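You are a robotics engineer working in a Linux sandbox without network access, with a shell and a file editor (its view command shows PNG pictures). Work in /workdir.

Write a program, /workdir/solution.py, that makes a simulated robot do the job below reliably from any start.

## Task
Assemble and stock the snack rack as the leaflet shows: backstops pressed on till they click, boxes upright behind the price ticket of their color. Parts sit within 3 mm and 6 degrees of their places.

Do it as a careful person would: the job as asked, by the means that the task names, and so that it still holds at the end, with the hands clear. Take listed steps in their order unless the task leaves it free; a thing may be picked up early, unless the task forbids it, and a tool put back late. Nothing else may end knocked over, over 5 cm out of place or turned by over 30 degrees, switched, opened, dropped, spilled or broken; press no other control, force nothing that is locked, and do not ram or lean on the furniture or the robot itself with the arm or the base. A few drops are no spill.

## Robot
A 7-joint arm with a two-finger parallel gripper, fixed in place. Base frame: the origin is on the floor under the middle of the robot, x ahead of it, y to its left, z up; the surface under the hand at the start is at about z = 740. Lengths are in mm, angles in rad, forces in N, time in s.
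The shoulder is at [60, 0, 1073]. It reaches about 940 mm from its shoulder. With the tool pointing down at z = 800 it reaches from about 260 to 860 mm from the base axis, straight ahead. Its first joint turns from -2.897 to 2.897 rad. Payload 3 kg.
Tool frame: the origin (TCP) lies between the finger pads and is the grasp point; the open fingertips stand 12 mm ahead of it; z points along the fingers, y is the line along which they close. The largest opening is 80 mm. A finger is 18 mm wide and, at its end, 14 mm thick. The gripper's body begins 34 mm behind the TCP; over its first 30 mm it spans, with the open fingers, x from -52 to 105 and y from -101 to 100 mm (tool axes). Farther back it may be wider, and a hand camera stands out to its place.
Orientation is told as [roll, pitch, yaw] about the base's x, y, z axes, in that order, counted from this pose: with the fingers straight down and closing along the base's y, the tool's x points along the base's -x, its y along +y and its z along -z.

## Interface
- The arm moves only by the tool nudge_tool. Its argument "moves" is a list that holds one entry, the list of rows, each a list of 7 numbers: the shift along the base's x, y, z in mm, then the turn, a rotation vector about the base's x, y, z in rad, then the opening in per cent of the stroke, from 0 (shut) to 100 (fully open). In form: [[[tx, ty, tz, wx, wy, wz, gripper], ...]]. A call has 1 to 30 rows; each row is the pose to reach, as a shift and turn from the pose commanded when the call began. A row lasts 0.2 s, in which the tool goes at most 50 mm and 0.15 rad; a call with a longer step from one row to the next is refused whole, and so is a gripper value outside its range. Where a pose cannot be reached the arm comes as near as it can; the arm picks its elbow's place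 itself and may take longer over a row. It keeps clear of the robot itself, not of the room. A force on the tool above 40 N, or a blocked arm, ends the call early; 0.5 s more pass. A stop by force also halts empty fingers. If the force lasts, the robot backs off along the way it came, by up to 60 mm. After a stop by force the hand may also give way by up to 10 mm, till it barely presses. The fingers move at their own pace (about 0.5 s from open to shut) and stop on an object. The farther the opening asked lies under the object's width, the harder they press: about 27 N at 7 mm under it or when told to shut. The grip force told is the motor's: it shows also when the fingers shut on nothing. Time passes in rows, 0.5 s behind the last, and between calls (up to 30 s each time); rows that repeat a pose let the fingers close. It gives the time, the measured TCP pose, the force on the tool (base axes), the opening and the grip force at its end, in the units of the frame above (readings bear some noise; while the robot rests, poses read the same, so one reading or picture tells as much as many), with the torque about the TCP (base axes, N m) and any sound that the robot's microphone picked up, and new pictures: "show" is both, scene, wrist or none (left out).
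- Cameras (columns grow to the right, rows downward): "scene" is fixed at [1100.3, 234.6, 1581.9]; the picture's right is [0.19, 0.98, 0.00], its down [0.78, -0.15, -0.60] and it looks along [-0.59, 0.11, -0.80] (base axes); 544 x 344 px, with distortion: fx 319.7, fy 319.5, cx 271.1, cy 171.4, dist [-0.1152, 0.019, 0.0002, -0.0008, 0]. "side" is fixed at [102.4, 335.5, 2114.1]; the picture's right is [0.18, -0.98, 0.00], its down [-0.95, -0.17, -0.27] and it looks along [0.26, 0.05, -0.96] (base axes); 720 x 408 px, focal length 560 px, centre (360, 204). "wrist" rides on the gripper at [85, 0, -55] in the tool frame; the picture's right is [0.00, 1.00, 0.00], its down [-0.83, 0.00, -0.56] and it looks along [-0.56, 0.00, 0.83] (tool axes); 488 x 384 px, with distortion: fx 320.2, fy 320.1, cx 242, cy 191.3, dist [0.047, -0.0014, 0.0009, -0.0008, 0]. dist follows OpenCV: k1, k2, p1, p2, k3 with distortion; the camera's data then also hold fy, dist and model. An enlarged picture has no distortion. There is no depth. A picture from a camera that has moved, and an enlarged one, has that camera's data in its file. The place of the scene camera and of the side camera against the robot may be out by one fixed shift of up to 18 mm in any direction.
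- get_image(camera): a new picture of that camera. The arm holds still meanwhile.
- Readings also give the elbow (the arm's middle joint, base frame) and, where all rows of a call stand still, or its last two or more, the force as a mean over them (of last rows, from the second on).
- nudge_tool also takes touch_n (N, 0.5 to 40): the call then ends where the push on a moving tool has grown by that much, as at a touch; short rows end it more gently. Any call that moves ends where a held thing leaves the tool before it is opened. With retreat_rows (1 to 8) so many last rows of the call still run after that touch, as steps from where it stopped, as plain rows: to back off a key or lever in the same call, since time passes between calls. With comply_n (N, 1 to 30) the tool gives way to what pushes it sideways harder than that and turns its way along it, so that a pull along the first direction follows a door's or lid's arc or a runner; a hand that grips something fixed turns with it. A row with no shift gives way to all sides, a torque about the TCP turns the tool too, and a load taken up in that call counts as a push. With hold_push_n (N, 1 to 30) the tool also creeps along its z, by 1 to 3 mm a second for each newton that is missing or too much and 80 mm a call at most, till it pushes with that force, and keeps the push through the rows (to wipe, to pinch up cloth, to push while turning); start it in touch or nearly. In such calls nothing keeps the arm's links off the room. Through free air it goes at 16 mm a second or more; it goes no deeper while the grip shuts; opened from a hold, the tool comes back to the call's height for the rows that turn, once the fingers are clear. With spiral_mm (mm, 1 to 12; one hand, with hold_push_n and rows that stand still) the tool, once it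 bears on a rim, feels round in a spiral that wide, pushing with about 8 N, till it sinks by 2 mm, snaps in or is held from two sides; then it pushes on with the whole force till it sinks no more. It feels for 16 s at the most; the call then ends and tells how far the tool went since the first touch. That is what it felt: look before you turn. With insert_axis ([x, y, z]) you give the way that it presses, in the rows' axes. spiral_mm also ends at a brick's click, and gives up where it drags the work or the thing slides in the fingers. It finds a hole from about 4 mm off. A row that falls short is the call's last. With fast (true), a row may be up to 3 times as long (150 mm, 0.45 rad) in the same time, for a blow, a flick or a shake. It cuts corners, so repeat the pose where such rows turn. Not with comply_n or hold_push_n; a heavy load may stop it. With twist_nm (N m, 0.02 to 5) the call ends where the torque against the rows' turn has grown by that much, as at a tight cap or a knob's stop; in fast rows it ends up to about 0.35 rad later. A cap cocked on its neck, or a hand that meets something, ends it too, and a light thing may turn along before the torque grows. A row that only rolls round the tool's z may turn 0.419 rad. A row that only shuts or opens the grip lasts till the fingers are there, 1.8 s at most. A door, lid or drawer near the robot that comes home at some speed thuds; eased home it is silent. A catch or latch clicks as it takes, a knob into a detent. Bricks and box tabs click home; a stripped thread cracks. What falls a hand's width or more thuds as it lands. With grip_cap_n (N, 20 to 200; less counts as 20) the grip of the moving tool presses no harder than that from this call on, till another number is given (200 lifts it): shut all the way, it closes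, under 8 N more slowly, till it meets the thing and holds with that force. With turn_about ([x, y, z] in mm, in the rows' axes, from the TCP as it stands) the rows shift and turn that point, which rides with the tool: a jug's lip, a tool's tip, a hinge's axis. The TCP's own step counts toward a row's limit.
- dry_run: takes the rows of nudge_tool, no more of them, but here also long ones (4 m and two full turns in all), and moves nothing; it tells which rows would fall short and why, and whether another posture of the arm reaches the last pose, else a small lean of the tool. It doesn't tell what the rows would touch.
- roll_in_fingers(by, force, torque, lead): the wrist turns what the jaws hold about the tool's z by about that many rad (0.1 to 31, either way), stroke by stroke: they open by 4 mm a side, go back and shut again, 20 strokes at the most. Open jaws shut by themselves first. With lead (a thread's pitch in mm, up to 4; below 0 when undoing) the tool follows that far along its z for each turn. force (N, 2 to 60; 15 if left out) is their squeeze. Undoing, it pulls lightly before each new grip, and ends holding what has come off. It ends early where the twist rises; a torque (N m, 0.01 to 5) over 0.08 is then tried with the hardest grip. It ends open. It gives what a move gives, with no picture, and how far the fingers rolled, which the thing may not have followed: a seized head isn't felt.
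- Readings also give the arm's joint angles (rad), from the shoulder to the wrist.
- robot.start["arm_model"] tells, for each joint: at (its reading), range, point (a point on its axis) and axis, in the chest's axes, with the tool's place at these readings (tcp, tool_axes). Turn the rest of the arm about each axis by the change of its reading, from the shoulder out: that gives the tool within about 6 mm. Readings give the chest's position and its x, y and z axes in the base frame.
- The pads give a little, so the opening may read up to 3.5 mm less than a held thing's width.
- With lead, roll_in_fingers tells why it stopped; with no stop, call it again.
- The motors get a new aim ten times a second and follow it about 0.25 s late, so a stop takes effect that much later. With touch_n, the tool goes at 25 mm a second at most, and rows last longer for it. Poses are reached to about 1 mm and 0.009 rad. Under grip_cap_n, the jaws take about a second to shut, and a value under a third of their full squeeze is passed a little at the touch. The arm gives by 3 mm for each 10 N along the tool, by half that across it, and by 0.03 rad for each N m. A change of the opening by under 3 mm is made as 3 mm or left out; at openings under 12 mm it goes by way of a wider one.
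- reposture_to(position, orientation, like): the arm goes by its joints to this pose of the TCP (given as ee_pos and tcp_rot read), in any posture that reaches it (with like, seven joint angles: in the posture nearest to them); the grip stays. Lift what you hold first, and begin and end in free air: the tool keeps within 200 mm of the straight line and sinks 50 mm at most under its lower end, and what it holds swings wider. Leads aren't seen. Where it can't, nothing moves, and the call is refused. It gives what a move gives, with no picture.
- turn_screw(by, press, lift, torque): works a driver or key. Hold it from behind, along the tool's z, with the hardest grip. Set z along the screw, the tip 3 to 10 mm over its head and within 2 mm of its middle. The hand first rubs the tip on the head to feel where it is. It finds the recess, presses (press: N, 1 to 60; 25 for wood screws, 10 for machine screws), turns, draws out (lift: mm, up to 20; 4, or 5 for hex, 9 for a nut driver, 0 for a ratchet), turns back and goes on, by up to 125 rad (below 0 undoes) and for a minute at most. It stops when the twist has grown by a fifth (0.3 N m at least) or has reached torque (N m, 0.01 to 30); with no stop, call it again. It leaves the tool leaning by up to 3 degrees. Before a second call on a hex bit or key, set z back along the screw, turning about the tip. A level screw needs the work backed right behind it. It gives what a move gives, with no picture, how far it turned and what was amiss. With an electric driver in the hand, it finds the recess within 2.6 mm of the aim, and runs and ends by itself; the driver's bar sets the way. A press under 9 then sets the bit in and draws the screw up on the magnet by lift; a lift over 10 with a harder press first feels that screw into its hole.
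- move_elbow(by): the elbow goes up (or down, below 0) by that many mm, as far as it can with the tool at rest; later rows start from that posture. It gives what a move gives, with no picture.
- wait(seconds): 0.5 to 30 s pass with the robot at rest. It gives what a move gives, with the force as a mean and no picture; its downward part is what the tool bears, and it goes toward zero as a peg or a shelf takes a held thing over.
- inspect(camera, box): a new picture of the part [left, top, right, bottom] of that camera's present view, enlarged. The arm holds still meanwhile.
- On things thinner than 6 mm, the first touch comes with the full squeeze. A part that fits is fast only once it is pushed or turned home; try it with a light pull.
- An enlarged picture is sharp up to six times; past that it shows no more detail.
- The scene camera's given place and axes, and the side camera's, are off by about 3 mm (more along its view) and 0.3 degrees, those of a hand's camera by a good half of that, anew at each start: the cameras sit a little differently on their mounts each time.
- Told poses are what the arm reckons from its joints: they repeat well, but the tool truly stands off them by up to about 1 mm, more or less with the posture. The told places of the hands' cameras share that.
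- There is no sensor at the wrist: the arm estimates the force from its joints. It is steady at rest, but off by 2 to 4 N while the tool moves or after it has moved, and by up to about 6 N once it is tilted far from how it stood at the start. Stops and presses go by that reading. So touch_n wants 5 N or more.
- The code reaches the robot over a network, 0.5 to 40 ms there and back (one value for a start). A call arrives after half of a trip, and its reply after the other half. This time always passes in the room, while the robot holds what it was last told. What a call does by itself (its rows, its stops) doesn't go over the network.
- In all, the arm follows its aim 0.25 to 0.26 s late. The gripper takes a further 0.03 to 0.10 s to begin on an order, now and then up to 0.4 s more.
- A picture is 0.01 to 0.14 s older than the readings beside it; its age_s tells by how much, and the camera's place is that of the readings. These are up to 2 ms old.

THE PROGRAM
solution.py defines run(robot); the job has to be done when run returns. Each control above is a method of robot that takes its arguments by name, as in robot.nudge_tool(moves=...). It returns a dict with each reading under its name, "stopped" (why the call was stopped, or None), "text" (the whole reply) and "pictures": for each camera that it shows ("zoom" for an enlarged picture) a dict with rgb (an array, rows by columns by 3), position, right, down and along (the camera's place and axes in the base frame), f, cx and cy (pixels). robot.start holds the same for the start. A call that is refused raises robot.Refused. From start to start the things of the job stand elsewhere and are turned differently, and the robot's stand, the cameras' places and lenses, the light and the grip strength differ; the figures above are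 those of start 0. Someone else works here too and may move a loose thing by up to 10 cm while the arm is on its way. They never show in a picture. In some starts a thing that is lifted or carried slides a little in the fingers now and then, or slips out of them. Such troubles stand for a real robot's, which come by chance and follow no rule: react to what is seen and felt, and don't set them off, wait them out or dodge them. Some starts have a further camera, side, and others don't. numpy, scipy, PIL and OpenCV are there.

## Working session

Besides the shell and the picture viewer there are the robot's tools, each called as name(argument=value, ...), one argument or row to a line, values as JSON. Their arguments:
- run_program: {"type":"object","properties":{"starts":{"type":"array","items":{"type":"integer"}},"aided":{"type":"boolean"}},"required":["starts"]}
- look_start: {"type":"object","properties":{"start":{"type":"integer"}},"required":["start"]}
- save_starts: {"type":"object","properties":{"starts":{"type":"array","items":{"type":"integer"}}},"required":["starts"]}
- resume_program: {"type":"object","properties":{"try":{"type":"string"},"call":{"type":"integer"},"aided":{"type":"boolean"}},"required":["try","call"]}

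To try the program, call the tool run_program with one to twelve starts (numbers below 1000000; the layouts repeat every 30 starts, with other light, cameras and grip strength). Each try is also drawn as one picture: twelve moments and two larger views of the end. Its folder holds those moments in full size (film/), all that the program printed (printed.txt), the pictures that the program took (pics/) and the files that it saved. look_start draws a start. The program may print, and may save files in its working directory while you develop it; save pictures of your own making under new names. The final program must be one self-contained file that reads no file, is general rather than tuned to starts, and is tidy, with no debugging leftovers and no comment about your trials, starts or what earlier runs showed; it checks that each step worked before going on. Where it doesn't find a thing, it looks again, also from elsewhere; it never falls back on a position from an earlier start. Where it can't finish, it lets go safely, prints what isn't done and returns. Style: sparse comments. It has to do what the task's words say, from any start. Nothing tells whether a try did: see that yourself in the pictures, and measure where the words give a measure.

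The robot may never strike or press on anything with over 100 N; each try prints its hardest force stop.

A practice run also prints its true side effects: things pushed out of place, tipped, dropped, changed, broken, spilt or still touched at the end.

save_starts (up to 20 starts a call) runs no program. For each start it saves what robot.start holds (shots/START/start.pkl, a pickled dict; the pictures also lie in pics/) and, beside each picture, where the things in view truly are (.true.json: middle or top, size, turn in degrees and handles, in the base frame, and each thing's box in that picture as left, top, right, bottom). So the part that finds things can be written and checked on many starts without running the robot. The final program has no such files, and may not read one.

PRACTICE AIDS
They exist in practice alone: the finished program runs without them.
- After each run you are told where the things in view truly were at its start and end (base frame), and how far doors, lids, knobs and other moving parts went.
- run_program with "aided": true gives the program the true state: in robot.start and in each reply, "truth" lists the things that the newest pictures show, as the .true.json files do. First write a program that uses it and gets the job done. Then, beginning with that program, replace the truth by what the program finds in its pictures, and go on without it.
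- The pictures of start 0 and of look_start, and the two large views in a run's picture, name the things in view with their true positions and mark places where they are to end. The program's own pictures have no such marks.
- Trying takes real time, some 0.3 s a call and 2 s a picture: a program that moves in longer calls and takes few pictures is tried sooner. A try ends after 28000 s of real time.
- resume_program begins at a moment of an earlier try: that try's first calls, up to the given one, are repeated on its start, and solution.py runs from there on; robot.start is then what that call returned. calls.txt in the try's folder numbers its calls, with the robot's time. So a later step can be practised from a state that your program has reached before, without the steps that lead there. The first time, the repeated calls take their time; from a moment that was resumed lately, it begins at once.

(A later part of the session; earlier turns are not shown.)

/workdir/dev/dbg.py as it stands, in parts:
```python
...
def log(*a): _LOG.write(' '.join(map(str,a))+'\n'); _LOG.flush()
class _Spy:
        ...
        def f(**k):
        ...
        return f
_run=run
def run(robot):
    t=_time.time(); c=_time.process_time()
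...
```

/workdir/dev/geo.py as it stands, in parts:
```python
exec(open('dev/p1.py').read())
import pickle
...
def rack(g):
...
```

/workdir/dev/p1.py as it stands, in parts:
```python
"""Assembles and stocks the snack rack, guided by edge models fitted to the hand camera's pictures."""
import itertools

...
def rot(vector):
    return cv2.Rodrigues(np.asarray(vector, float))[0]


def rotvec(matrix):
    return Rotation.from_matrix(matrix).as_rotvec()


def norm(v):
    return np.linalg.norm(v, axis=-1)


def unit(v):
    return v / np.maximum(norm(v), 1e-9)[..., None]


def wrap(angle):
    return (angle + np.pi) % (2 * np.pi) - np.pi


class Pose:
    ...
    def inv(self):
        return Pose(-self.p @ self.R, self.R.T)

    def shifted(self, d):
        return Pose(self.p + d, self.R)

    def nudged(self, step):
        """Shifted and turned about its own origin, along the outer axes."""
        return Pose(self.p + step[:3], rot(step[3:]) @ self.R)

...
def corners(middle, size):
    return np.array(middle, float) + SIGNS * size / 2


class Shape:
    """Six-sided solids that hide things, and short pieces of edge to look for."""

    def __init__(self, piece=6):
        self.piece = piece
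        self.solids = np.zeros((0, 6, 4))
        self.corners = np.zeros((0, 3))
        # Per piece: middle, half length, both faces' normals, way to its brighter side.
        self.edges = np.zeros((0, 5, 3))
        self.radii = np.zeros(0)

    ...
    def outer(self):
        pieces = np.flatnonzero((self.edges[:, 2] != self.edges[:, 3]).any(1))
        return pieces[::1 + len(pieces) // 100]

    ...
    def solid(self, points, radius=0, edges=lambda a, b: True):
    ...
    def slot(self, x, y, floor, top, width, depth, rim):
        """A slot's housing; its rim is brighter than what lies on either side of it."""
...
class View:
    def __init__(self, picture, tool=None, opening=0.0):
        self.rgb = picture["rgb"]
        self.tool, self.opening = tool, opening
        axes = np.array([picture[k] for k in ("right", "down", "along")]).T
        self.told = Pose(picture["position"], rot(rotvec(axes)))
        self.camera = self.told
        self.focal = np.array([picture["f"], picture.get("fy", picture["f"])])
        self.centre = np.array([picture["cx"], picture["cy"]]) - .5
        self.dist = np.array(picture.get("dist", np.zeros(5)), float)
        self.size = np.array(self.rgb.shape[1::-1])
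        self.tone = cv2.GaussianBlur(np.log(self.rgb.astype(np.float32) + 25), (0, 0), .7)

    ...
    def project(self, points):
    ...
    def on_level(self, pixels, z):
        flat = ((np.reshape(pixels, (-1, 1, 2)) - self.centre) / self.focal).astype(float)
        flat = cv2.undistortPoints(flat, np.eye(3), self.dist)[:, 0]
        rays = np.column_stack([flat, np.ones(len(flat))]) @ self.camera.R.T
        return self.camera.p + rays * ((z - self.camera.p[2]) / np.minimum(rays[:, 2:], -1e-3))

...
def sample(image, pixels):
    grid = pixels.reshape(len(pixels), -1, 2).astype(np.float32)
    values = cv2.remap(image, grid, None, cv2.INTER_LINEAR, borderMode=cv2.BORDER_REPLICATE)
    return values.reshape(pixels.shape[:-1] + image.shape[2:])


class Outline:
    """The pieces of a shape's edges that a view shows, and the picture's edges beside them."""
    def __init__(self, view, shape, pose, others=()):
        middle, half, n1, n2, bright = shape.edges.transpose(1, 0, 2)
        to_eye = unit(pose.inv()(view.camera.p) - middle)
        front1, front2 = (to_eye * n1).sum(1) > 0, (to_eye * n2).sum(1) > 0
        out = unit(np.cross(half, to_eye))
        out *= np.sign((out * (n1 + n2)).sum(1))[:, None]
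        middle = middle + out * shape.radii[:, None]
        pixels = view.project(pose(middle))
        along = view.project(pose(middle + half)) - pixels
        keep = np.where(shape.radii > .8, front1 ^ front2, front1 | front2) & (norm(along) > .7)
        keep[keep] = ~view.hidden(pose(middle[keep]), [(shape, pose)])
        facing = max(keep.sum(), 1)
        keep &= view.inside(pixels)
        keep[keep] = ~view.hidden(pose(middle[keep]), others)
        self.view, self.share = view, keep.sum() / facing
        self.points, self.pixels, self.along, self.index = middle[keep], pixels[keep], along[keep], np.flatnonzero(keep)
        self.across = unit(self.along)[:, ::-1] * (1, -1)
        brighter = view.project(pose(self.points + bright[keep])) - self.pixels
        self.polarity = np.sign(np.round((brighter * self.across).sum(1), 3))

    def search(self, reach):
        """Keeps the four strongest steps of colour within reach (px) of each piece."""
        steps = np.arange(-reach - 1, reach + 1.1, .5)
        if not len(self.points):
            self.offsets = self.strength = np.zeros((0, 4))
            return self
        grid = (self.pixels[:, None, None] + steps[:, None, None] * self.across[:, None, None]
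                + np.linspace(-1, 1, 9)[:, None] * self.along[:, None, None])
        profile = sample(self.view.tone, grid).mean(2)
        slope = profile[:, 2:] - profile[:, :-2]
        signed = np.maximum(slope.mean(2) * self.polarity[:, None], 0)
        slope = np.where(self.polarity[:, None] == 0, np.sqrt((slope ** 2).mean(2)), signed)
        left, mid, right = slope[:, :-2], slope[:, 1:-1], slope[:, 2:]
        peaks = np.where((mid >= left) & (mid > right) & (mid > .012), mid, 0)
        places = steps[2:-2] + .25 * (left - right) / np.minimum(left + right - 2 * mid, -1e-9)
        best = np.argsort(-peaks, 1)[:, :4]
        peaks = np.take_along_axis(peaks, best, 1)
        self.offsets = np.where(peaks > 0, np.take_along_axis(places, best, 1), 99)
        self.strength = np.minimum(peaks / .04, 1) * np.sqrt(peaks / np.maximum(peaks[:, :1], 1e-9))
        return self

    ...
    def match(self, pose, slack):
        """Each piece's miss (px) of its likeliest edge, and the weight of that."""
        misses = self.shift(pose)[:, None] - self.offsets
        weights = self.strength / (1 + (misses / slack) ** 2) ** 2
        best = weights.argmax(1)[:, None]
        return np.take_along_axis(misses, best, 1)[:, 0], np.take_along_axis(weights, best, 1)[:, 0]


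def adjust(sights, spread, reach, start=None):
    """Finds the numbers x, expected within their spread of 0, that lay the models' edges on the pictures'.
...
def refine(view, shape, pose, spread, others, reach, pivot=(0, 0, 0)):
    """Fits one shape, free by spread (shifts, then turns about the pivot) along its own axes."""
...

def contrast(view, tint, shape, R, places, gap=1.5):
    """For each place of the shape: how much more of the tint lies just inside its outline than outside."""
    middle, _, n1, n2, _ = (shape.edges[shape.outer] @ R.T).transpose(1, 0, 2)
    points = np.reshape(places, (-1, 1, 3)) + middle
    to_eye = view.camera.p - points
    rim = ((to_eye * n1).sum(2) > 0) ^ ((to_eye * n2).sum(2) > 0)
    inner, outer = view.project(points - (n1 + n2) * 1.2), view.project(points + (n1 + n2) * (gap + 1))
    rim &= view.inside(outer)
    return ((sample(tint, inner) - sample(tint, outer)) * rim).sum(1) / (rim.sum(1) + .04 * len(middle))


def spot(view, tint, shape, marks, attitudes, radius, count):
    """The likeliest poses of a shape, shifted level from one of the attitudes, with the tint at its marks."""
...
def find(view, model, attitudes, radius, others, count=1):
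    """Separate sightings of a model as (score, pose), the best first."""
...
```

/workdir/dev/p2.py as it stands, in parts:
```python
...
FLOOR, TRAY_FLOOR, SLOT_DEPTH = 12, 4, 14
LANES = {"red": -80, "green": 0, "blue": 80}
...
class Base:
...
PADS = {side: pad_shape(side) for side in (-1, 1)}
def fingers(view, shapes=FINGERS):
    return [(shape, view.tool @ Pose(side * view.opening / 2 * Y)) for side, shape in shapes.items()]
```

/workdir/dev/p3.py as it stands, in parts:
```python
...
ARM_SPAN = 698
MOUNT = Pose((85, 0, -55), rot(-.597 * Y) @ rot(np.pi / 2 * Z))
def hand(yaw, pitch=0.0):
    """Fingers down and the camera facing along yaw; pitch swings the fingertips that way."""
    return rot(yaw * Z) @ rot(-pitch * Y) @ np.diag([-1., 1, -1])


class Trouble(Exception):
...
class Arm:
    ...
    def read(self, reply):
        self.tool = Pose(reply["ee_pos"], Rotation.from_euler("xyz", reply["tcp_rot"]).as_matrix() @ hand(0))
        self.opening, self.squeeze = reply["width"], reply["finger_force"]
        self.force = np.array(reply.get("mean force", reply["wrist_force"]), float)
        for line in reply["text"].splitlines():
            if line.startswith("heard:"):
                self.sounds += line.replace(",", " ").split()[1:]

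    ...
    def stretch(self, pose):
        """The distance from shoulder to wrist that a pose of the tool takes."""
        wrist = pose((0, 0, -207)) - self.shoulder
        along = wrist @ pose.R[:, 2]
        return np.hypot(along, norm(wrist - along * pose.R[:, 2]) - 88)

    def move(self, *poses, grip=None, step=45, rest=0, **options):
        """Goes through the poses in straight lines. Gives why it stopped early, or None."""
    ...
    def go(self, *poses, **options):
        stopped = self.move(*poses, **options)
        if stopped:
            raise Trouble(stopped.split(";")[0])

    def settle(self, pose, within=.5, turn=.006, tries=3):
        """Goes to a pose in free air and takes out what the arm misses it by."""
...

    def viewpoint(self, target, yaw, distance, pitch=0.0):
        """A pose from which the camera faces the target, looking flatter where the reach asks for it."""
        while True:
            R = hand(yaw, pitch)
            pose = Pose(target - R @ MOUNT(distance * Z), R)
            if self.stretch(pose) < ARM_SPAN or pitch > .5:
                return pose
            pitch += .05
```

View /workdir/m.png

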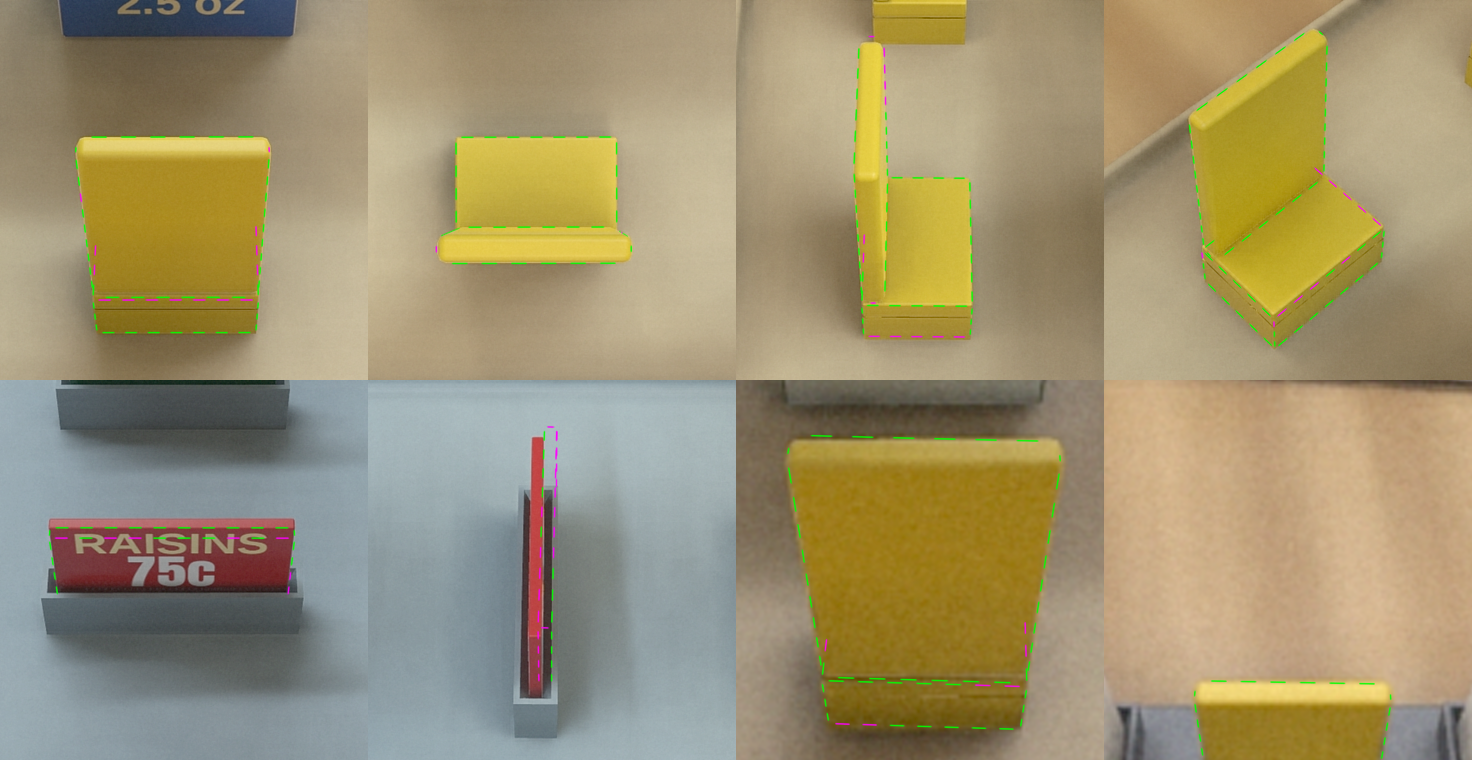

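```bash
cd /workdir; python3 - <<'E'
s=open('dev/p1.py').read()
def rep(a,b):
    global s
    assert s.count(a)==1,a
    s=s.replace(a,b)
rep('''    def __init__(self, piece=6):
        self.piece = piece
''','''    def __init__(self, piece=6, colour=None, creases=True):
        self.piece, self.colour, self.creases = piece, colour, creases
''')
rep('''        keep = np.where(shape.radii > .8, front1 ^ front2, front1 | front2) & (norm(along) > .7)
''','''        keep = np.where(shape.creases & (shape.radii < .8), front1 | front2, front1 ^ front2) & (norm(along) > .7)
''')
rep('''        facing = max(keep.sum(), 1)
''','')
rep('''        self.view, self.share = view, keep.sum() / facing
        self.points, self.pixels, self.along, self.index = middle[keep], pixels[keep], along[keep], np.flatnonzero(keep)
        self.across = unit(self.along)[:, ::-1] * (1, -1)
        brighter = view.project(pose(self.points + bright[keep])) - self.pixels
        self.polarity = np.sign(np.round((brighter * self.across).sum(1), 3))
''','''        self.view, self.colour = view, shape.colour
        self.points, self.pixels, self.along = middle[keep], pixels[keep], along[keep]
        self.across = unit(self.along)[:, ::-1] * (1, -1)
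        self.polarity, self.outward = (
            np.sign(np.round(((view.project(pose(self.points + way[keep])) - self.pixels) * self.across).sum(1), 3))
            for way in (bright, out * (front1 ^ front2)[:, None]))
''')
rep('''        best = np.argsort(-peaks, 1)[:, :4]
        peaks = np.take_along_axis(peaks, best, 1)
        self.offsets = np.where(peaks > 0, np.take_along_axis(places, best, 1), 99)
        self.strength = np.minimum(peaks / .04, 1) * np.sqrt(peaks / np.maximum(peaks[:, :1], 1e-9))
''','''        merits = peaks
        if self.colour:
            tint = sample(self.view.tint(self.colour), grid).mean(2)
            tint = np.pad(tint, ((0, 0), (1, 1)), "edge")
            merits = peaks * (1 + 10 * np.maximum((tint[:, :-6] - tint[:, 6:]) * self.outward[:, None], 0))
        best = np.argsort(-merits, 1)[:, :4]
        peaks, merits, places = (np.take_along_axis(a, best, 1) for a in (peaks, merits, places))
        self.offsets = np.where(peaks > 0, places, 99)
        self.strength = np.minimum(peaks / .04, 1) * np.sqrt(merits / np.maximum(merits[:, :1], 1e-9))
''')
rep('''        self.tone = cv2''','''        self.tint = functools.cache(self.tint)
        self.tone = cv2''')
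rep('import itertools','import functools\nimport itertools')
rep('''def contrast(view, tint, shape''','''def contrast(view, tint, shape''')
open('dev/p1.py','w').write(s)
E
cat > dev/p2b.py <<'E'


class Kind:
    """A sort of part, with its origin under its middle. The patch is what shows its colour from above."""

    def __init__(self, name, colour, size, radius=0.0):
        self.name, self.colour, self.size = name, colour, np.array(size, float)
        self.height, self.plate = size[2], min(size) < 5
        self.length = X if size[0] > size[1] else Y
        self.shape = self.standing = self.patch = Shape(5, colour, creases=radius < 1)
        self.top, block = self.height * Z, corners(self.height / 2 * Z, size)
        if name == "backstop":
            self.shape.solid(corners((0, 0, 7), (34, 24, 14)))
            self.shape.solid(corners((0, -9.5, 38), (34, 5, 52)), radius, lambda a, b: a[2] + b[2] > 30)
            self.top = self.top - 9.5 * Y
        else:
            self.shape.solid(block, radius)
        self.marks = self.top - 1.5 * Z + np.outer((0, -.35, .35), self.length * size)
        if self.plate:
            block[::2, 2] = SLOT_DEPTH
            self.standing = Shape(5, colour).solid(block, radius, lambda a, b: a[2] + b[2] > 2 * SLOT_DEPTH)
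            self.patch = self.standing if colour == "black" else Shape(3).solid(block, radius)
        elif name == "box":
            self.patch = Shape(4).solid(corners(self.top - Z, (*size[:2], 2)))


DIVIDER = Kind("divider", "white", (3, 110, 58), .7)
FENCE = Kind("fence", "black", (233, 4, 52), .7)
BACKSTOP = Kind("backstop", "yellow", (34, 24, 64), 1.5)
BOXES = {colour: Kind("box", colour, (58, 28, 100)) for colour in LANES}
TICKETS = {colour: Kind("ticket", colour, (50, 2.6, 36)) for colour in LANES}
HOLDER = Shape().slot(0, 0, 0, SLOT_DEPTH - .2, 9.8, 117, 1.4)

# The leaflet's order. Within a row the middle box goes first, where the fingers still have room.
STEPS = ([(DIVIDER, (x, 17.7)) for x in (-40, 40)]
         + [(BACKSTOP, (x, 57)) for x in LANES.values()]
         + [(FENCE, (0, -45.2))]
         + [(BOXES[c], (LANES[c], y)) for y in (23, -19.2) for c in ("green", "red", "blue")]
         + [(TICKETS[c], (LANES[c], -73.2)) for c in ("blue", "red", "green")])
E
cat > dev/p4.py <<'E'


# ---------------------------------------------------------------- the job

TABLE = 740
CLEARANCE = 128
# The lowest places of the fingertips, the hand and its camera.
UNDERSIDE = np.array([(0, 0, 14), (105, 0, -34), (-52, 0, -34)], float)
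# Openings: to go round a part, to hold it, to let it go.
JAWS = {"divider": (26, 0, 16), "fence": (26, 0, 16), "backstop": (50, 0, 39), "box": (69, 55, 61.5),
        "ticket": (64, 47, 57)}
# A plate that is taken by its faces is edge-on to the camera, so it is looked at from beside.
GLANCE = {"divider": (35, 0, 60), "fence": (-55, -40, 60)}


def grips(kind):
    """Poses of the tool on a part, the best first; the later ones reach farther."""
    if kind is DIVIDER:
        return [Pose(kind.top + (0, y, -16), hand(np.pi / 2)) for y in (0, -15)]
    if kind is FENCE:
        return [Pose(kind.top + (x, 0, -12), hand(0)) for x in (0, -20)]
    if kind is BACKSTOP:
        return [Pose(kind.top - 15 * Z, hand(np.pi / 2, pitch)) for pitch in np.arange(0, .41, .1)]
    if kind.name == "box":
        return [Pose(kind.top - (0, 10 * pitch, 12 - 5 * pitch), hand(np.pi / 2, pitch))
                for pitch in np.arange(0, .76, .05)]
    return [Pose(kind.top - 5.5 * Z, hand(np.pi / 2, .38))]


def headings(pose, swing, model):
    step = min(.12, 9 / model.size[:2].max())
    return [pose @ Pose(R=rot(angle * Z)) for angle in np.arange(-swing, swing + step / 2, step)]


class Job:
    def __init__(self, robot):
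        self.robot, self.arm, self.mount = robot, Arm(robot), MOUNT
        self.rack = self.holder = None
        self.loose = {kind: [] for kind, _ in STEPS}
        self.done = []
        self.cargo = UNDERSIDE
        self.tray_shift = np.zeros(3)

    # ------------------------------------------------------------ looking

    def look(self):
        view = View(self.robot.get_image(camera="wrist")["pictures"]["wrist"], self.arm.tool, self.arm.opening)
        view.camera = view.tool @ self.mount
        return view

    def look_at(self, target, yaw, distance, pitch=0.0):
        self.travel(self.arm.viewpoint(target, yaw, distance, pitch))
        return self.look()

    def seat(self, step):
        return self.rack @ Pose((*step[1], FLOOR))

    def in_the_way(self, view, but=None):
        return fingers(view) + [(step[0].shape, self.seat(step)) for step in self.done if step != but]

    def find_rack(self):
        """Looks round from high up, beginning where the scene camera sees the most colour."""
        arm = self.arm
        scene = View(self.robot.get_image(camera="scene")["pictures"]["scene"])
        coloured = np.argwhere(scene.tint("red") + scene.tint("blue") > .9)[:, ::-1] * 1.
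        points = scene.on_level(coloured, TABLE + 80) if len(coloured) else np.zeros((0, 3))
        points = points[norm(points - arm.shoulder) < 1000]
        first = arm.bearing(np.median(points, 0)) - .3 if len(points) else arm.bearing(arm.tool.p)
        for turn in (0, -.4, .4, -.9, .9, -1.4, 1.4):
            bearing, now = first + turn, arm.bearing(arm.tool.p)
            arc = [Pose(arm.shoulder + rot(b * Z) @ (420, 0, 120), hand(b))
                   for b in np.linspace(now, bearing, 2 + int(abs(bearing - now) / .4))]
            arm.go(self.above(arm.aim), *arc[1:], rest=1)
            view = self.look()
            facing = Pose(view.on_level(view.centre, TABLE)[0], rot((bearing - np.pi / 2) * Z))
            for score, pose in find(view, Base, headings(facing, 1, Base), 450, fingers(view)):
                log('rack?', score, pose.p)  # DBG
                if score > (.2 if self.done else .33):
                    self.rack = Pose(pose.p, rot(pose.yaw * Z))
                    return view
        raise Trouble("the rack's base was not found")

    def calibrate(self):
        """Finds how the camera truly sits, from the finger pads and from the rack seen from several sides."""
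        views = [self.find_rack()]
        for turn, distance, pitch in ((0, 280, -.4), (1.1, 260, 0), (0, 235, 0), (-1.1, 260, 0)):
            views.append(self.look_at(self.rack(10 * Z), self.rack.yaw + np.pi / 2 + turn, distance, pitch))

        def pads(x):
            for view in views:
                view.camera = view.tool @ MOUNT.nudged(x[:6])
            return [(view, *pad, []) for view in views for pad in fingers(view, PADS)]

        def pads_and_rack(x):
            return pads(x) + [(view, Base.shape, self.rack.nudged(x[6:]), fingers(view)) for view in views[1:]]

        spread = [2.5] * 3 + [.005] * 3
        x, _ = adjust(pads, spread, 20)
        x, agreements = adjust(pads_and_rack, spread + [5, 5, 3, 1e-6, 1e-6, .03], 12, np.append(x, np.zeros(6)))
        log('calib', x[:3], x[3:6] * 1000, x[6:9], np.array(agreements[-5:]))  # DBG
        if min(agreements[-4:]) < .45:
            raise Trouble("the views of the rack disagree")
        self.mount, self.rack = MOUNT.nudged(x[:6]), self.rack.nudged(x[6:])
        chk('rack', 'base', self.rack)  # DBG

    def track_rack(self, view, others=()):
        """Refits the rack; tells whether it still stands about where it did."""
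        others = self.in_the_way(view) + list(others)
        pose, agreement = refine(view, Base.shape, self.rack, (1.5, 1.5, .5, 1e-3, 1e-3, .01), others, 6)
        chk('track %.2f' % agreement, 'base', pose)  # DBG
        if agreement > .3:
            self.rack = Pose(pose.p, rot(pose.yaw * Z))
        return agreement > .3

    def regain_rack(self):
        self.find_rack()
        view = self.look_at(self.rack((0, -40, 10)), self.rack.yaw + np.pi / 2, 380, -.2)
        self.rack, _ = refine(view, Base.shape, self.rack, (5, 5, .5, 1e-6, 1e-6, .03), self.in_the_way(view), 8)

    def wanted(self, kind):
        return sum(step[0] is kind and step not in self.done for step in STEPS)

    def survey(self, kind):
        """Looks for the parts that are not yet in the rack, first on the tray where this kind comes."""
        side = 1 if kind.plate else -1
        self.loose[kind] = []
        stations = ((315, -20 if kind.plate else 0, 0), (315, 20, .6), (300, -110, -.4), (315, 110, 0),
                    (0, -80, 0), (-315, 0, 0))
        for x, y, turn in stations:
            middle = self.rack @ Pose((side * x, y, TRAY_FLOOR))
            view = self.look_at(middle(25 * Z), self.arm.bearing(middle.p) + side * turn, 420, -.3)
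            for other in self.loose:
                if other.plate == kind.plate and len(self.loose[other]) < self.wanted(other):
                    self.gather(view, other, middle)
            if len(self.loose[kind]) >= self.wanted(kind):
                return
        if not self.loose[kind]:
            raise Trouble("it was not found")

    def gather(self, view, kind, middle):
        known = self.loose[kind]
        seats = [self.seat(step) for step in self.done]
        for score, pose in find(view, kind, headings(middle, .8, kind), 280, fingers(view), 3):
            x, y, _ = self.rack.inv()(pose.p)
            on_leaflet = y > 260 or (abs(x) < 160 and y > 90)
            new = all(norm(pose.p - other.p) > 25 for other in known + seats)
            if score > .33 and new and not on_leaflet and len(known) < self.wanted(kind):
                known.append(pose)
                chk('seen %.2f' % score, kind, pose)  # DBG

    def sight(self, view, kind, pose, others):
        """The pose of a part that should stand about at the given one, or None."""
        tint, found = view.tint(kind.colour), []
        start = [pose] + spot(view, tint, kind.patch, kind.marks, headings(pose, .12, kind), 15, 2)
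        for guess in start:
            guess, agreement = refine(view, kind.standing, guess, (3, 3, .7, .01, .01, .04), others, 12)
            found.append((agreement * np.sqrt(max(contrast(view, tint, kind.patch, guess.R, guess.p)[0], 0)), guess))
        score, pose = max(found, key=lambda f: f[0] - .004 * norm(f[1].p - pose.p))
        chk('sight %.2f' % score, kind, pose)  # DBG
        upright = rot(pose.yaw * Z)
        return Pose(pose(kind.top) - upright @ kind.top, upright) if score > .25 else None

    def in_hand(self, view, kind, held):
        """Where a held part sits in the tool's frame, after any slide down between the pads."""
        pose = view.tool @ held
        pivot, others = held.inv().p, fingers(view)
        closing = abs(held.R[1]) > .7
        spread = np.append(np.where(closing, .6, 1), np.where(closing, .02, .006))

        def fit(slide):
            guess = pose.shifted(-slide * Z)
            weights = Outline(view, kind.shape, guess, others).search(4).match(guess, 3)[1]
            return weights.sum() / (len(weights) + 3) - .002 * slide

        slides = {0, max(np.arange(0, 24, 1.), key=fit)}
        found = [refine(view, kind.shape, pose.shifted(-s * Z), spread, others, 8, pivot) for s in slides]
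        best, agreement = max(found, key=lambda f: f[1] - .004 * norm(f[0].p - pose.p))
        chk('held %.2f slid %.1f' % (agreement, pose.p[2] - best.p[2]), kind, best)  # DBG
        return view.tool.inv() @ best if agreement > .3 else held

    # ------------------------------------------------------------ moving

    def above(self, pose):
        """The pose, raised till the hand and what it holds clear everything that stands on the table."""
        return pose.shifted(Z * max(0, TABLE + CLEARANCE - pose(self.cargo)[:, 2].min()))

    def travel(self, pose, **options):
        up, over = self.above(self.arm.aim), self.above(pose)
        self.arm.go(up, up, over, over, pose, rest=1, **options)

    def check_hold(self, kind):
        if self.arm.opening < JAWS[kind.name][1] + 1.2 or self.arm.squeeze < 2:
            raise Trouble("it is not in the fingers")

    def drag_tray(self, shift):
        """Slides the parts tray by an empty divider holder."""
        arm, grip = self.arm, Pose(16.5 * Z, hand(np.pi / 2))
        self.travel((self.holder @ grip).shifted(70 * Z), grip=34)
        view = self.look()
        self.holder, agreement = max(
            (refine(view, HOLDER, self.holder @ Pose(x * X), (2, 3, .5, .003, .003, .02), fingers(view), 8)
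             for x in (-6, -3, 0, 3, 6)), key=lambda f: f[1])
        log('holder', agreement, self.holder.p, shift)  # DBG
        if agreement < .4:
            raise Trouble("the tray's holder was not found")
        grasp = Pose(self.holder.p, rot(self.holder.yaw * Z)) @ grip
        arm.go(grasp.shifted(20 * Z))
        if arm.feel(grasp) > 3:
            raise Trouble("the fingers do not get round the tray's holder")
        arm.go(grip=6, rest=1)
        arm.go(grasp.shifted(shift), step=10)
        arm.go(grip=24, rest=1)
        arm.go(arm.aim.shifted(50 * Z))
        self.tray_shift, self.holder = self.tray_shift + shift, self.holder.shifted(shift)
        for kind in self.loose:
            if kind.plate:
                self.loose[kind] = [pose.shifted(shift) for pose in self.loose[kind]]

    def choose_grip(self, kind, pose, seat):
        for grip in grips(kind):
            if max(self.arm.stretch(pose @ grip), self.arm.stretch(seat @ grip)) < ARM_SPAN:
                return grip
        return None

    def approach(self, step):
        """Brings the open hand over the nearest part for this step. Gives its pose and the grip."""
        kind, arm = step[0], self.arm
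        for _ in range(5):
            if len(self.loose[kind]) < self.wanted(kind):
                self.survey(kind)
            known = self.loose[kind]
            known.sort(key=lambda pose: pose.p @ known_axis(known, kind))
            pose = known[0]
            grip = self.choose_grip(kind, pose, self.seat(step))
            if grip is None:
                way = -self.rack.R[:, 1]
                enough = [d for d in range(0, 160, 4) if self.choose_grip(kind, pose.shifted(d * way), self.seat(step))]
                if not (kind.plate and self.holder and enough):
                    raise Trouble("it is out of reach")
                self.drag_tray((enough[0] + 10) * way)
                continue
            glance = pose @ Pose(GLANCE.get(kind.name, 45 * Z)) @ grip
            self.travel(glance, grip=JAWS[kind.name][0])
            view = self.look()
            seen = self.sight(view, kind, pose, self.in_the_way(view))
            if seen is None:
                self.loose = {k: [] if k.plate == kind.plate else poses for k, poses in self.loose.items()}
                continue
            known[0] = seen
            if norm(seen.p - pose.p) < 10 and abs(wrap(seen.yaw - pose.yaw)) < .15:
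                return seen, grip
        raise Trouble("it could not be made out")

    def pick(self, step):
        kind, arm = step[0], self.arm
        pose, grip = self.approach(step)
        grasp = pose @ grip
        arm.settle(grasp.shifted((kind.height - grip.p[2] + 22) * Z), within=1, turn=.012)
        if arm.feel(grasp) > 4:
            raise Trouble("the fingers met something beside it")
        arm.go(grip=JAWS[kind.name][1], rest=1)
        self.check_hold(kind)
        if kind is DIVIDER and norm(pose.p - self.rack.p) > 150:
            self.holder = pose
        # The pads centre the part and square it up.
        off = arm.tool.inv() @ grasp
        held = Pose(off.p * (1, 0, 1), rot(rotvec(off.R) * Y)) @ grip.inv()
        arm.go(grasp.shifted(18 * Z), grasp.shifted(45 * Z), step=12)
        self.check_hold(kind)
        lifted = self.in_hand(self.look(), kind, held)
        if norm(lifted(kind.top) - held(kind.top)) > 7:
            arm.feel(grasp)
            raise Trouble("it slid in the fingers")
        self.loose[kind].pop(0)
        self.cargo = np.vstack([UNDERSIDE, lifted(kind.shape.corners)])
        return lifted

    def line_up(self, step, held):
        """Looks at the held part and the rack together. Gives the part's pose in the hand."""
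        kind = step[0]
        self.check_hold(kind)
        view = self.look()
        held = self.in_hand(view, kind, held)
        return held, self.track_rack(view, [(kind.shape, view.tool @ held)])

    def place(self, step, held):
        kind, arm = step[0], self.arm
        for _ in range(3):
            self.travel(self.above(self.seat(step) @ held.inv()))
            held, rack_seen = self.line_up(step, held)
            if rack_seen:
                break
            self.regain_rack()
        else:
            raise Trouble("the rack could not be made out")
        across = np.cross(Z, kind.length)
        for offset in (0 * X, 0 * X, 1.3 * across, -1.3 * across, 2 * kind.length, -2 * kind.length):
            arm.go((self.seat(step) @ held.inv()).shifted(30 * Z), step=25, rest=1)
            held, _ = self.line_up(step, held)
            target = self.seat(step) @ Pose(offset) @ held.inv()
            arm.settle(target.shifted(20 * Z), turn=min(.008, .8 / kind.size.max()))
            short = arm.feel(target.shifted(-4 * Z)) - 4
            chk('short %.1f' % short, kind, self.seat(step))  # DBG
            if short < (8 if kind.plate else 4.5):
                break
        else:
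            raise Trouble("it does not go into its place")
        if kind is BACKSTOP and not self.press():
            raise Trouble("it did not click")
        self.let_go(kind)

    def press(self):
        """Presses the held backstop down, giving way to the sides, till it clicks and stays so."""
        arm = self.arm
        start, unloaded, arm.sounds = arm.aim, arm.force, arm.sounds[-1:] if False else []
        for _ in range(12):
            push = arm.force - unloaded
            if "snap" in arm.sounds or push[2] > 35:
                break
            if arm.move(arm.aim.shifted(np.append(push[:2] / 7, -3 if push[2] < 27 else -1.5)), step=1.5, rest=1):
                break
        arm.move(start, step=4)
        return arm.sounds[-1:] == ["snap"]

    def let_go(self, kind):
        self.arm.move(grip=JAWS[kind.name][2], rest=1)
        self.cargo = UNDERSIDE
        self.arm.go(self.arm.aim.shifted(32 * Z), step=12)

    def confirm(self, step, grip):
        kind = step[0]
        self.arm.go(self.seat(step) @ Pose(GLANCE.get(kind.name, 50 * Z)) @ grip, rest=1)
        view = self.look()
        self.track_rack(view, [(kind.shape, self.seat(step))])
        pose = self.sight(view, kind, self.seat(step), self.in_the_way(view) + [(Base.shape, self.rack)])
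        if pose is None:
            raise Trouble("it is not seen in its place")
        miss = self.seat(step).inv() @ pose
        log('   miss', miss.p, round(miss.yaw, 3))  # DBG
        if norm(miss.p[:2]) > (5 if kind.plate else 2.3) or abs(miss.yaw) > .08:
            self.loose[kind].append(pose)
            raise Trouble("it stands off its place")

    def do(self, step):
        for _ in range(5):
            try:
                log('STEP', step[0].name, step[0].colour, step[1])  # DBG
                held = self.pick(step)
                self.place(step, held)
                self.confirm(step, held.inv())
                self.done.append(step)
                return
            except Trouble as trouble:
                log('TROUBLE', trouble)  # DBG
                reason = trouble
                self.let_go(step[0])
        raise reason


def known_axis(known, kind):
    return known[0].R[:, 1 if kind.name == "box" else 0]


def run(robot):
    job = Job(robot)
    job.calibrate()
    for step in STEPS:
        job.do(step)
    if job.tray_shift.any():
        job.drag_tray(-job.tray_shift)
    job.look_at(job.rack(40 * Z), job.rack.yaw + np.pi / 2, 330, 0)
    final(job)  # DBG
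E
python3 - <<'E'
s=open('/workdir/dev/p4.py').read()
s=s.replace("            known.sort(key=lambda pose: pose.p @ known_axis(known, kind))\n","            order = known[0].R[:, 1 if kind.name == \"box\" else 0]\n            known.sort(key=lambda pose: pose.p @ order - 1000 * (norm(pose.p - self.seat(step).p) < 25))\n")
s=s.replace('''def known_axis(known, kind):
    return known[0].R[:, 1 if kind.name == "box" else 0]


''','').replace("arm.sounds[-1:] if False else []","[]")
open('/workdir/dev/p4.py','w').write(s)
s=open('/workdir/dev/p3.py').read()
s=s.replace('''    def viewpoint(''','''    def feel(self, pose):
        """Goes gently toward a pose till something holds the tool up twice. Gives how far short it ends."""
        short = np.inf
        for force in (7, 9, 9, 9, 9):
            before, stopped = short, self.move(pose, step=5, touch_n=force)
            short = self.tool.p[2] - pose.p[2]
            if not stopped or short < 6 or short > before - 1:
                break
        return short

    def viewpoint(''')
open('/workdir/dev/p3.py','w').write(s)
s=open('/workdir/dev/dbg.py').read()
s=s.replace("_run=run\n",'''_NM={'red':'raisins','green':'mints','blue':'almonds'}
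def _true(k,p):
    n=k if isinstance(k,str) else _NM[k.colour] if k.name=='box' else k.colour+' price' if k.name=='ticket' else k.name
    c=[t for t in _TRUTH[0] or [] if n in t['name']]
    return n,min(c,key=lambda t:norm(t['centre']-p)) if c else None
def chk(tag,k,pose):
    p=pose((40 if isinstance(k,str) else k.height/2)*Z);n,t=_true(k,p)
    if t: log('  ',tag,n,'err',((p-t['centre'])@pose.R).round(1),'yaw %.1f'%np.degrees(wrap(pose.yaw-np.radians(t['yaw']))),'tilt %.1f/%d'%(np.degrees(np.arccos(min(1,pose.R[2,2]))),t['tilt']))
    else: log('  ',tag,n,p.round(1),'yaw %.1f'%np.degrees(pose.yaw),'tilt %.1f'%np.degrees(np.arccos(min(1,pose.R[2,2]))))
def final(job): _pk.dump((job.mount.p,job.mount.R,job.rack.p,job.rack.R),open('cal.pkl','wb'))
_run=run
''')
open('/workdir/dev/dbg.py','w').write(s)
s=open('/workdir/dev/p4.py').read()
s=s.replace("        chk('rack', 'base', self.rack)  # DBG","        chk('rack', 'base', self.rack); final(self)  # DBG").replace("    final(job)  # DBG\n","")
open('/workdir/dev/p4.py','w').write(s)
E
cat > dev/mk.sh <<'E'
#!/bin/bash
cd /workdir/dev
if [ "$1" = final ]; then cat p1.py p2.py p2b.py p3.py p4.py | grep -v '# DBG' > ../solution.py; else cat p1.py p2.py p2b.py p3.py p4.py dbg.py > ../solution.py; fi
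python3 -c "import ast;ast.parse(open('../solution.py').read())"; wc -l ../solution.py
E
chmod +x dev/mk.sh; bash dev/mk.sh
```

```text
935 ../solution.py
```

run_program(
  starts=[18,3],
  aided=true,
)

```text
start 18: the program crashed; ended at 175 s after 121 calls; force stops 0; side effects: none; picture: runs/008_start18/film.png
truly, at the start (base frame, mm): snack rack base middle [600.0, 427.0, 780.0], turned -47.0 degrees; front fence middle [906.0, 277.0, 770.0], turned -43.0 degrees; lane divider middle [745.0, 249.0, 773.0], turned -43.0 degrees; lane divider middle [785.0, 212.0, 773.0], turned -43.0 degrees; red price ticket middle [873.0, 145.0, 762.0], turned -43.0 degrees; green price ticket middle [913.0, 189.0, 762.0], turned -43.0 degrees; blue price ticket middle [832.0, 100.0, 762.0], turned -43.0 degrees; box of raisins middle [445.0, 700.0, 794.0], turned -52.0 degrees; box of raisins middle [438.0, 580.0, 794.0], turned -52.0 degrees; box of mints middle [500.0, 629.0, 794.0], turned -52.0 degrees; box of mints middle [326.0, 722.0, 794.0], turned -52.0 degrees; box of almonds middle [389.0, 771.0, 794.0], turned -52.0 degrees; box of almonds middle [382.0, 651.0, 794.0], turned -52.0 degrees; backstop middle [261.0, 667.0, 776.0], turned -52.0 degrees; backstop middle [315.0, 598.0, 776.0], turned -52.0 degrees; backstop middle [369.0, 529.0, 776.0], turned -52.0 degrees
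truly, at the end (base frame, mm): snack rack base middle [600.0, 427.0, 780.0], turned -47.0 degrees; front fence middle [906.0, 277.0, 770.0], turned -43.0 degrees; lane divider middle [745.0, 249.0, 773.0], turned -43.0 degrees; lane divider middle [785.0, 212.0, 773.0], turned -43.0 degrees; red price ticket middle [873.0, 145.0, 762.0], turned -43.0 degrees; green price ticket middle [913.0, 189.0, 762.0], turned -43.0 degrees; blue price ticket middle [832.0, 100.0, 762.0], turned -43.0 degrees; box of raisins middle [445.0, 700.0, 794.0], turned -52.0 degrees; box of raisins middle [438.0, 580.0, 794.0], turned -52.0 degrees; box of mints middle [500.0, 629.0, 794.0], turned -52.0 degrees; box of mints middle [326.0, 722.0, 794.0], turned -52.0 degrees; box of almonds middle [389.0, 771.0, 794.0], turned -52.0 degrees; box of almonds middle [382.0, 651.0, 794.0], turned -52.0 degrees; backstop middle [261.0, 667.0, 776.0], turned -52.0 degrees; backstop middle [315.0, 598.0, 776.0], turned -52.0 degrees; backstop middle [369.0, 529.0, 776.0], turned -52.0 degrees
Traceback (most recent call last):
  File "solution.py", line 932, in run
    try: _run(_Spy(robot))
         ~~~~^^^^^^^^^^^^^
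  File "solution.py", line 893, in run
    job.do(step)
    ~~~~~~^^^^^^
  File "solution.py", line 886, in do
    raise reason
  File "solution.py", line 877, in do
    held = self.pick(step)
  File "solution.py", line 785, in pick
    pose, grip = self.approach(step)
                 ~~~~~~~~~~~~~^^^^^^
  File "solution.py", line 781, in approach
    raise Trouble("it could not be made out")
<run_path>.Trouble: it could not be made out

start 3: the program crashed; ended at 128 s after 109 calls; force stops 0; side effects: none; picture: runs/008_start3/film.png
truly, at the start (base frame, mm): snack rack base middle [431.0, 380.0, 780.0], turned -51.0 degrees; front fence middle [728.0, 242.0, 770.0], turned -45.0 degrees; lane divider middle [566.0, 220.0, 773.0], turned -45.0 degrees; lane divider middle [605.0, 182.0, 773.0], turned -45.0 degrees; red price ticket middle [690.0, 111.0, 762.0], turned -45.0 degrees; green price ticket middle [732.0, 154.0, 762.0], turned -45.0 degrees; blue price ticket middle [648.0, 69.0, 762.0], turned -45.0 degrees; box of raisins middle [281.0, 680.0, 794.0], turned -42.0 degrees; box of raisins middle [295.0, 560.0, 794.0], turned -42.0 degrees; box of mints middle [348.0, 620.0, 794.0], turned -42.0 degrees; box of mints middle [161.0, 680.0, 794.0], turned -42.0 degrees; box of almonds middle [214.0, 740.0, 794.0], turned -42.0 degrees; box of almonds middle [228.0, 620.0, 794.0], turned -42.0 degrees; backstop middle [106.0, 616.0, 776.0], turned -42.0 degrees; backstop middle [171.0, 557.0, 776.0], turned -42.0 degrees; backstop middle [237.0, 498.0, 776.0], turned -42.0 degrees
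truly, at the end (base frame, mm): snack rack base middle [432.0, 380.0, 780.0], turned -51.0 degrees; front fence middle [728.0, 242.0, 770.0], turned -45.0 degrees; lane divider middle [419.0, 423.0, 781.0], turned -51.0 degrees; lane divider middle [471.0, 360.0, 781.0], turned -51.0 degrees; red price ticket middle [690.0, 111.0, 762.0], turned -45.0 degrees; green price ticket middle [732.0, 154.0, 762.0], turned -45.0 degrees; blue price ticket middle [648.0, 68.0, 762.0], turned -45.0 degrees; box of raisins middle [281.0, 680.0, 794.0], turned -42.0 degrees; box of raisins middle [295.0, 560.0, 794.0], turned -42.0 degrees; box of mints middle [348.0, 620.0, 794.0], turned -42.0 degrees; box of mints middle [161.0, 680.0, 794.0], turned -42.0 degrees; box of almonds middle [214.0, 740.0, 794.0], turned -42.0 degrees; box of almonds middle [228.0, 620.0, 794.0], turned -42.0 degrees; backstop middle [425.0, 477.0, 785.0], turned -51.0 degrees; backstop middle [171.0, 557.0, 776.0], turned -42.0 degrees; backstop middle [237.0, 498.0, 776.0], turned -42.0 degrees
Traceback (most recent call last):
  File "solution.py", line 932, in run
    try: _run(_Spy(robot))
         ~~~~^^^^^^^^^^^^^
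  File "solution.py", line 893, in run
    job.do(step)
    ~~~~~~^^^^^^
  File "solution.py", line 886, in do
    raise reason
  File "solution.py", line 877, in do
    held = self.pick(step)
  File "solution.py", line 789, in pick
    raise Trouble("the fingers met something beside it")
<run_path>.Trouble: the fingers met something beside it
```

```bash
cd /workdir; grep -v '#' runs/008_start18/log.txt | head -24 | cut -c1-130; echo; grep -v '#' runs/008_start3/log.txt | grep -v seen | cut -c1-130; grep -A22 'short.*backstop' runs/008_start3/log.txt | cut -c1-170
```

```text
rack? 0.4324387748145635 [600.94 427.19 739.79]
calib [ 0.83 -1.27  0.87] [-3.43  0.73  1.88] [-0.25 -0.66 -0.48] [0.83 0.8  0.74 0.84 0.77]
   rack base err [ 0.8  0.2 -0.7] yaw -0.0 tilt 0.0/0
STEP divider white (-40, 17.7)
   seen 0.69 divider err [ 0.3  3.1 -0.6] yaw 0.5 tilt 0.0/0
   seen 0.59 divider err [ 0.7  1.1 -0.8] yaw 0.4 tilt 0.0/0
   seen 0.61 fence err [ 0.9  1.  -0.3] yaw 0.5 tilt 0.1/0
   seen 0.49 blue price err [-0.8 -0.7 -0.6] yaw 4.0 tilt 0.1/0
   seen 0.54 red price err [-1.2 -1.8 -0.6] yaw 1.5 tilt 0.1/0
   seen 0.60 green price err [-0.3 -1.4 -0.7] yaw 1.7 tilt 0.0/0
   sight 0.16 divider err [-0.3  0.3 -0.9] yaw 0.4 tilt 0.1/0
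   seen 0.70 divider err [-0.2  2.5 -0.6] yaw 0.6 tilt 0.0/0
   seen 0.59 divider err [ 0.2  1.1 -0.8] yaw 0.4 tilt 0.1/0
   seen 0.57 fence err [ 0.3  0.8 -0.4] yaw 0.6 tilt 0.0/0
   seen 0.52 blue price err [-1.5 -1.  -0.6] yaw 2.6 tilt 0.0/0
   seen 0.56 red price err [-1.7 -1.8 -0.6] yaw 1.0 tilt 0.0/0
   seen 0.61 green price err [-1.  -1.5 -0.6] yaw 1.7 tilt 0.1/0
   sight 0.10 divider err [-0.2  0.3 -0.9] yaw 0.4 tilt 0.0/0
   seen 0.67 divider err [ 0.1  4.4 -0.6] yaw 0.6 tilt 0.0/0
   seen 0.59 divider err [ 0.5  0.5 -0.8] yaw 0.3 tilt 0.1/0
   seen 0.56 fence err [ 0.7  0.7 -0.3] yaw 0.7 tilt 0.1/0
   seen 0.51 blue price err [-1.6 -0.8 -0.6] yaw 1.6 tilt 0.0/0
   seen 0.55 red price err [-1.3 -1.7 -0.6] yaw 1.2 tilt 0.0/0
   seen 0.61 green price err [-0.5 -1.1 -0.7] yaw 0.4 tilt 0.0/0

rack? 0.4494405101998636 [431.04 382.88 740.24]
calib [ 1.22 -0.74  1.26] [3.67 0.33 0.68] [ 1.45 -3.36 -0.3 ] [0.8  0.84 0.8  0.85 0.78]
   rack base err [ 1.3  0.9 -0.1] yaw 0.1 tilt 0.0/0
STEP divider white (-40, 17.7)
   sight 0.44 divider err [ 0.5  0.7 -0.3] yaw -0.0 tilt 0.2/0
   held 0.79 slid -0.6 divider err [ 0.6  0.3 -0.1] yaw -0.1 tilt 0.6/0
   held 0.83 slid -0.0 divider err [ 1.2  0.2 -0.1] yaw -0.0 tilt 0.3/0
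   track 0.90 base err [ 1.5  1.4 -0.2] yaw 0.1 tilt 0.0/0
   held 0.86 slid -0.3 divider err [0.5 0.2 0.8] yaw -0.0 tilt 0.1/0
   track 0.84 base err [ 1.2  1.  -0.4] yaw 0.1 tilt 0.0/0
   short 0.8 divider err [ 0.8  0.8 -0.4] yaw 0.1 tilt 0.0/0
   track 0.92 base err [ 1.6  1.  -0.3] yaw 0.1 tilt 0.0/0
   sight 0.48 divider err [ 1.2 -0.4 -0.3] yaw 0.1 tilt 0.1/0
   miss [-0.01 -1.14  0.07] -0.0
STEP divider white (40, 17.7)
   sight 0.41 divider err [ 1.1  0.3 -0.2] yaw 0.1 tilt 0.1/0
   held 0.76 slid -0.4 divider err [ 1.2 -0.   0.6] yaw 0.3 tilt 1.2/1
   held 0.80 slid 0.1 divider err [ 0.6  0.5 -0.4] yaw 0.2 tilt 0.2/1
   track 0.86 base err [ 1.5  0.8 -0.4] yaw 0.1 tilt 0.0/0
   held 0.84 slid -0.4 divider err [0.8 0.2 0.6] yaw 0.2 tilt 0.2/1
   track 0.81 base err [ 1.5  1.2 -0.5] yaw 0.1 tilt 0.0/0
   short 0.7 divider err [ 0.8  0.4 -0.5] yaw 0.1 tilt 0.0/0
   track 0.86 base err [ 1.4  1.1 -0.2] yaw 0.1 tilt 0.0/0
   sight 0.42 divider err [ 0.6  0.7 -0.3] yaw 0.2 tilt 0.1/0
   miss [-0.11  0.34 -0.05] 0.002
STEP backstop yellow (-80, 57)
   sight 0.71 backstop err [ 0.7  0.9 -1.1] yaw -0.2 tilt 0.2/0
   held 0.81 slid 0.2 backstop err [ 0.7  1.5 -1.2] yaw -0.1 tilt 0.1/0
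   held 0.83 slid 0.0 backstop err [ 0.8  1.7 -1.4] yaw 0.1 tilt 0.2/0
   track 0.79 base err [ 1.6  0.9 -0.4] yaw 0.1 tilt 0.0/0
   held 0.81 slid -0.0 backstop err [ 0.4  1.5 -0.8] yaw 0.1 tilt 0.2/0
   track 0.78 base err [ 1.5  1.3 -0.7] yaw 0.0 tilt 0.0/0
   short 0.8 backstop err [ 1.4  1.2 -1.7] yaw 0.0 tilt 0.0/0
TROUBLE it did not click
STEP backstop yellow (-80, 57)
   sight 0.46 backstop err [ 1.4  6.6 -9.1] yaw 0.2 tilt 0.2/0
TROUBLE the fingers met something beside it
STEP backstop yellow (-80, 57)
   sight 0.46 backstop err [ 1.4  6.1 -9. ] yaw 0.1 tilt 0.1/0
TROUBLE the fingers met something beside it
STEP backstop yellow (-80, 57)
   sight 0.50 backstop err [ 1.7  0.8 -8.6] yaw -8.9 tilt 0.3/0
   sight 0.51 backstop err [ 1.6  3.5 -7.8] yaw -9.5 tilt 0.1/0
TROUBLE the fingers met something beside it
STEP backstop yellow (-80, 57)
   sight 0.54 backstop err [ 1.3  3.3 -7.3] yaw -8.4 tilt 0.1/0
TROUBLE the fingers met something beside it
real 132 cpu 4
   short 0.8 backstop err [ 1.4  1.2 -1.7] yaw 0.0 tilt 0.0/0
      #71 t=86 4 [ 0.  0. -3.] g0.0  [419.1, 471.5, 801.3] F [-4.5, -2.2, 8.0] w 34.0 24.3 
      #72 t=87 4 [-0.2 -0.3 -3. ] g0.0  [419.2, 471.5, 801.2] F [-6.1, -2.2, 13.6] w 34.0 24.1 
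      #73 t=88 4 [-0.4 -0.3 -3. ] g0.0  [419.1, 471.4, 801.0] F [-5.6, -5.0, 18.8] w 34.0 24.7 
      #74 t=90 4 [-0.4 -0.7 -3. ] g0.0  [419.0, 471.4, 800.0] F [-6.4, -5.4, 25.5] w 34.0 24.1 ['heard: snap']
      #75 t=91 4 [ 1.   1.2 12. ] g0.0  [418.9, 471.3, 801.0] F [-3.6, 0.0, 2.4] w 34.0 23.8 ['heard: pop']
TROUBLE it did not click
      #76 t=92 2 [0. 0. 0.] g39.0  [420.0, 470.2, 801.5] F [-1.7, -2.8, 1.8] w 38.3 0.0 
      #77 t=93 3 [ 0.  0. 32.] g39.0  [418.4, 471.2, 833.3] F [-1.4, -0.3, -1.1] w 39.0 0.1 
STEP backstop yellow (-80, 57)
      #78 t=96 13 [-200.    97.2  258.9] g39.0  [218.5, 567.9, 1092.0] F [-0.6, 1.1, 0.7] w 39.0 0.0 
      #79 pic 23 wrist
   seen 0.63 backstop err [ 0.5  0.8 -0.8] yaw -1.5 tilt 0.3/0
   seen 0.63 backstop err [ 0.7  1.  -0.8] yaw 0.2 tilt 0.5/0
   seen 0.55 backstop err [ 2.5  2.5 -9.8] yaw -0.0 tilt 0.5/0
   seen 0.60 almonds err [ 0.8  0.6 -1.2] yaw 0.4 tilt 0.5/0
      #80 t=100 12 [ 201.9  -98.2 -255.2] g50.0  [420.8, 470.2, 837.1] F [-1.5, -0.5, 1.2] w 50.0 0.1 
      #81 pic 24 wrist
   sight 0.46 backstop err [ 1.4  6.6 -9.1] yaw 0.2 tilt 0.2/0
      #82 t=101 1 [ 3.   3.8 -7.2] g50.0  [423.9, 473.8, 829.2] F [-3.2, -1.7, 0.9] w 50.0 0.0 
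      #83 t=102 8 [  0.   0. -37.] g50.0 {'touch_n': 7} [423.8, 473.6, 822.2] F [-4.7, -1.4, 2.8] w 50.0 0.2 ['stopped in row 4: the force on the tool changed by as much 
      #84 t=103 6 [  0.    0.  -29.3] g50.0 {'touch_n': 9} [423.7, 473.3, 822.2] F [-4.9, -0.3, 3.2] w 50.0 0.1 ['stopped in row 2: the force on the tool changed by as mu
TROUBLE the fingers met something beside it
```

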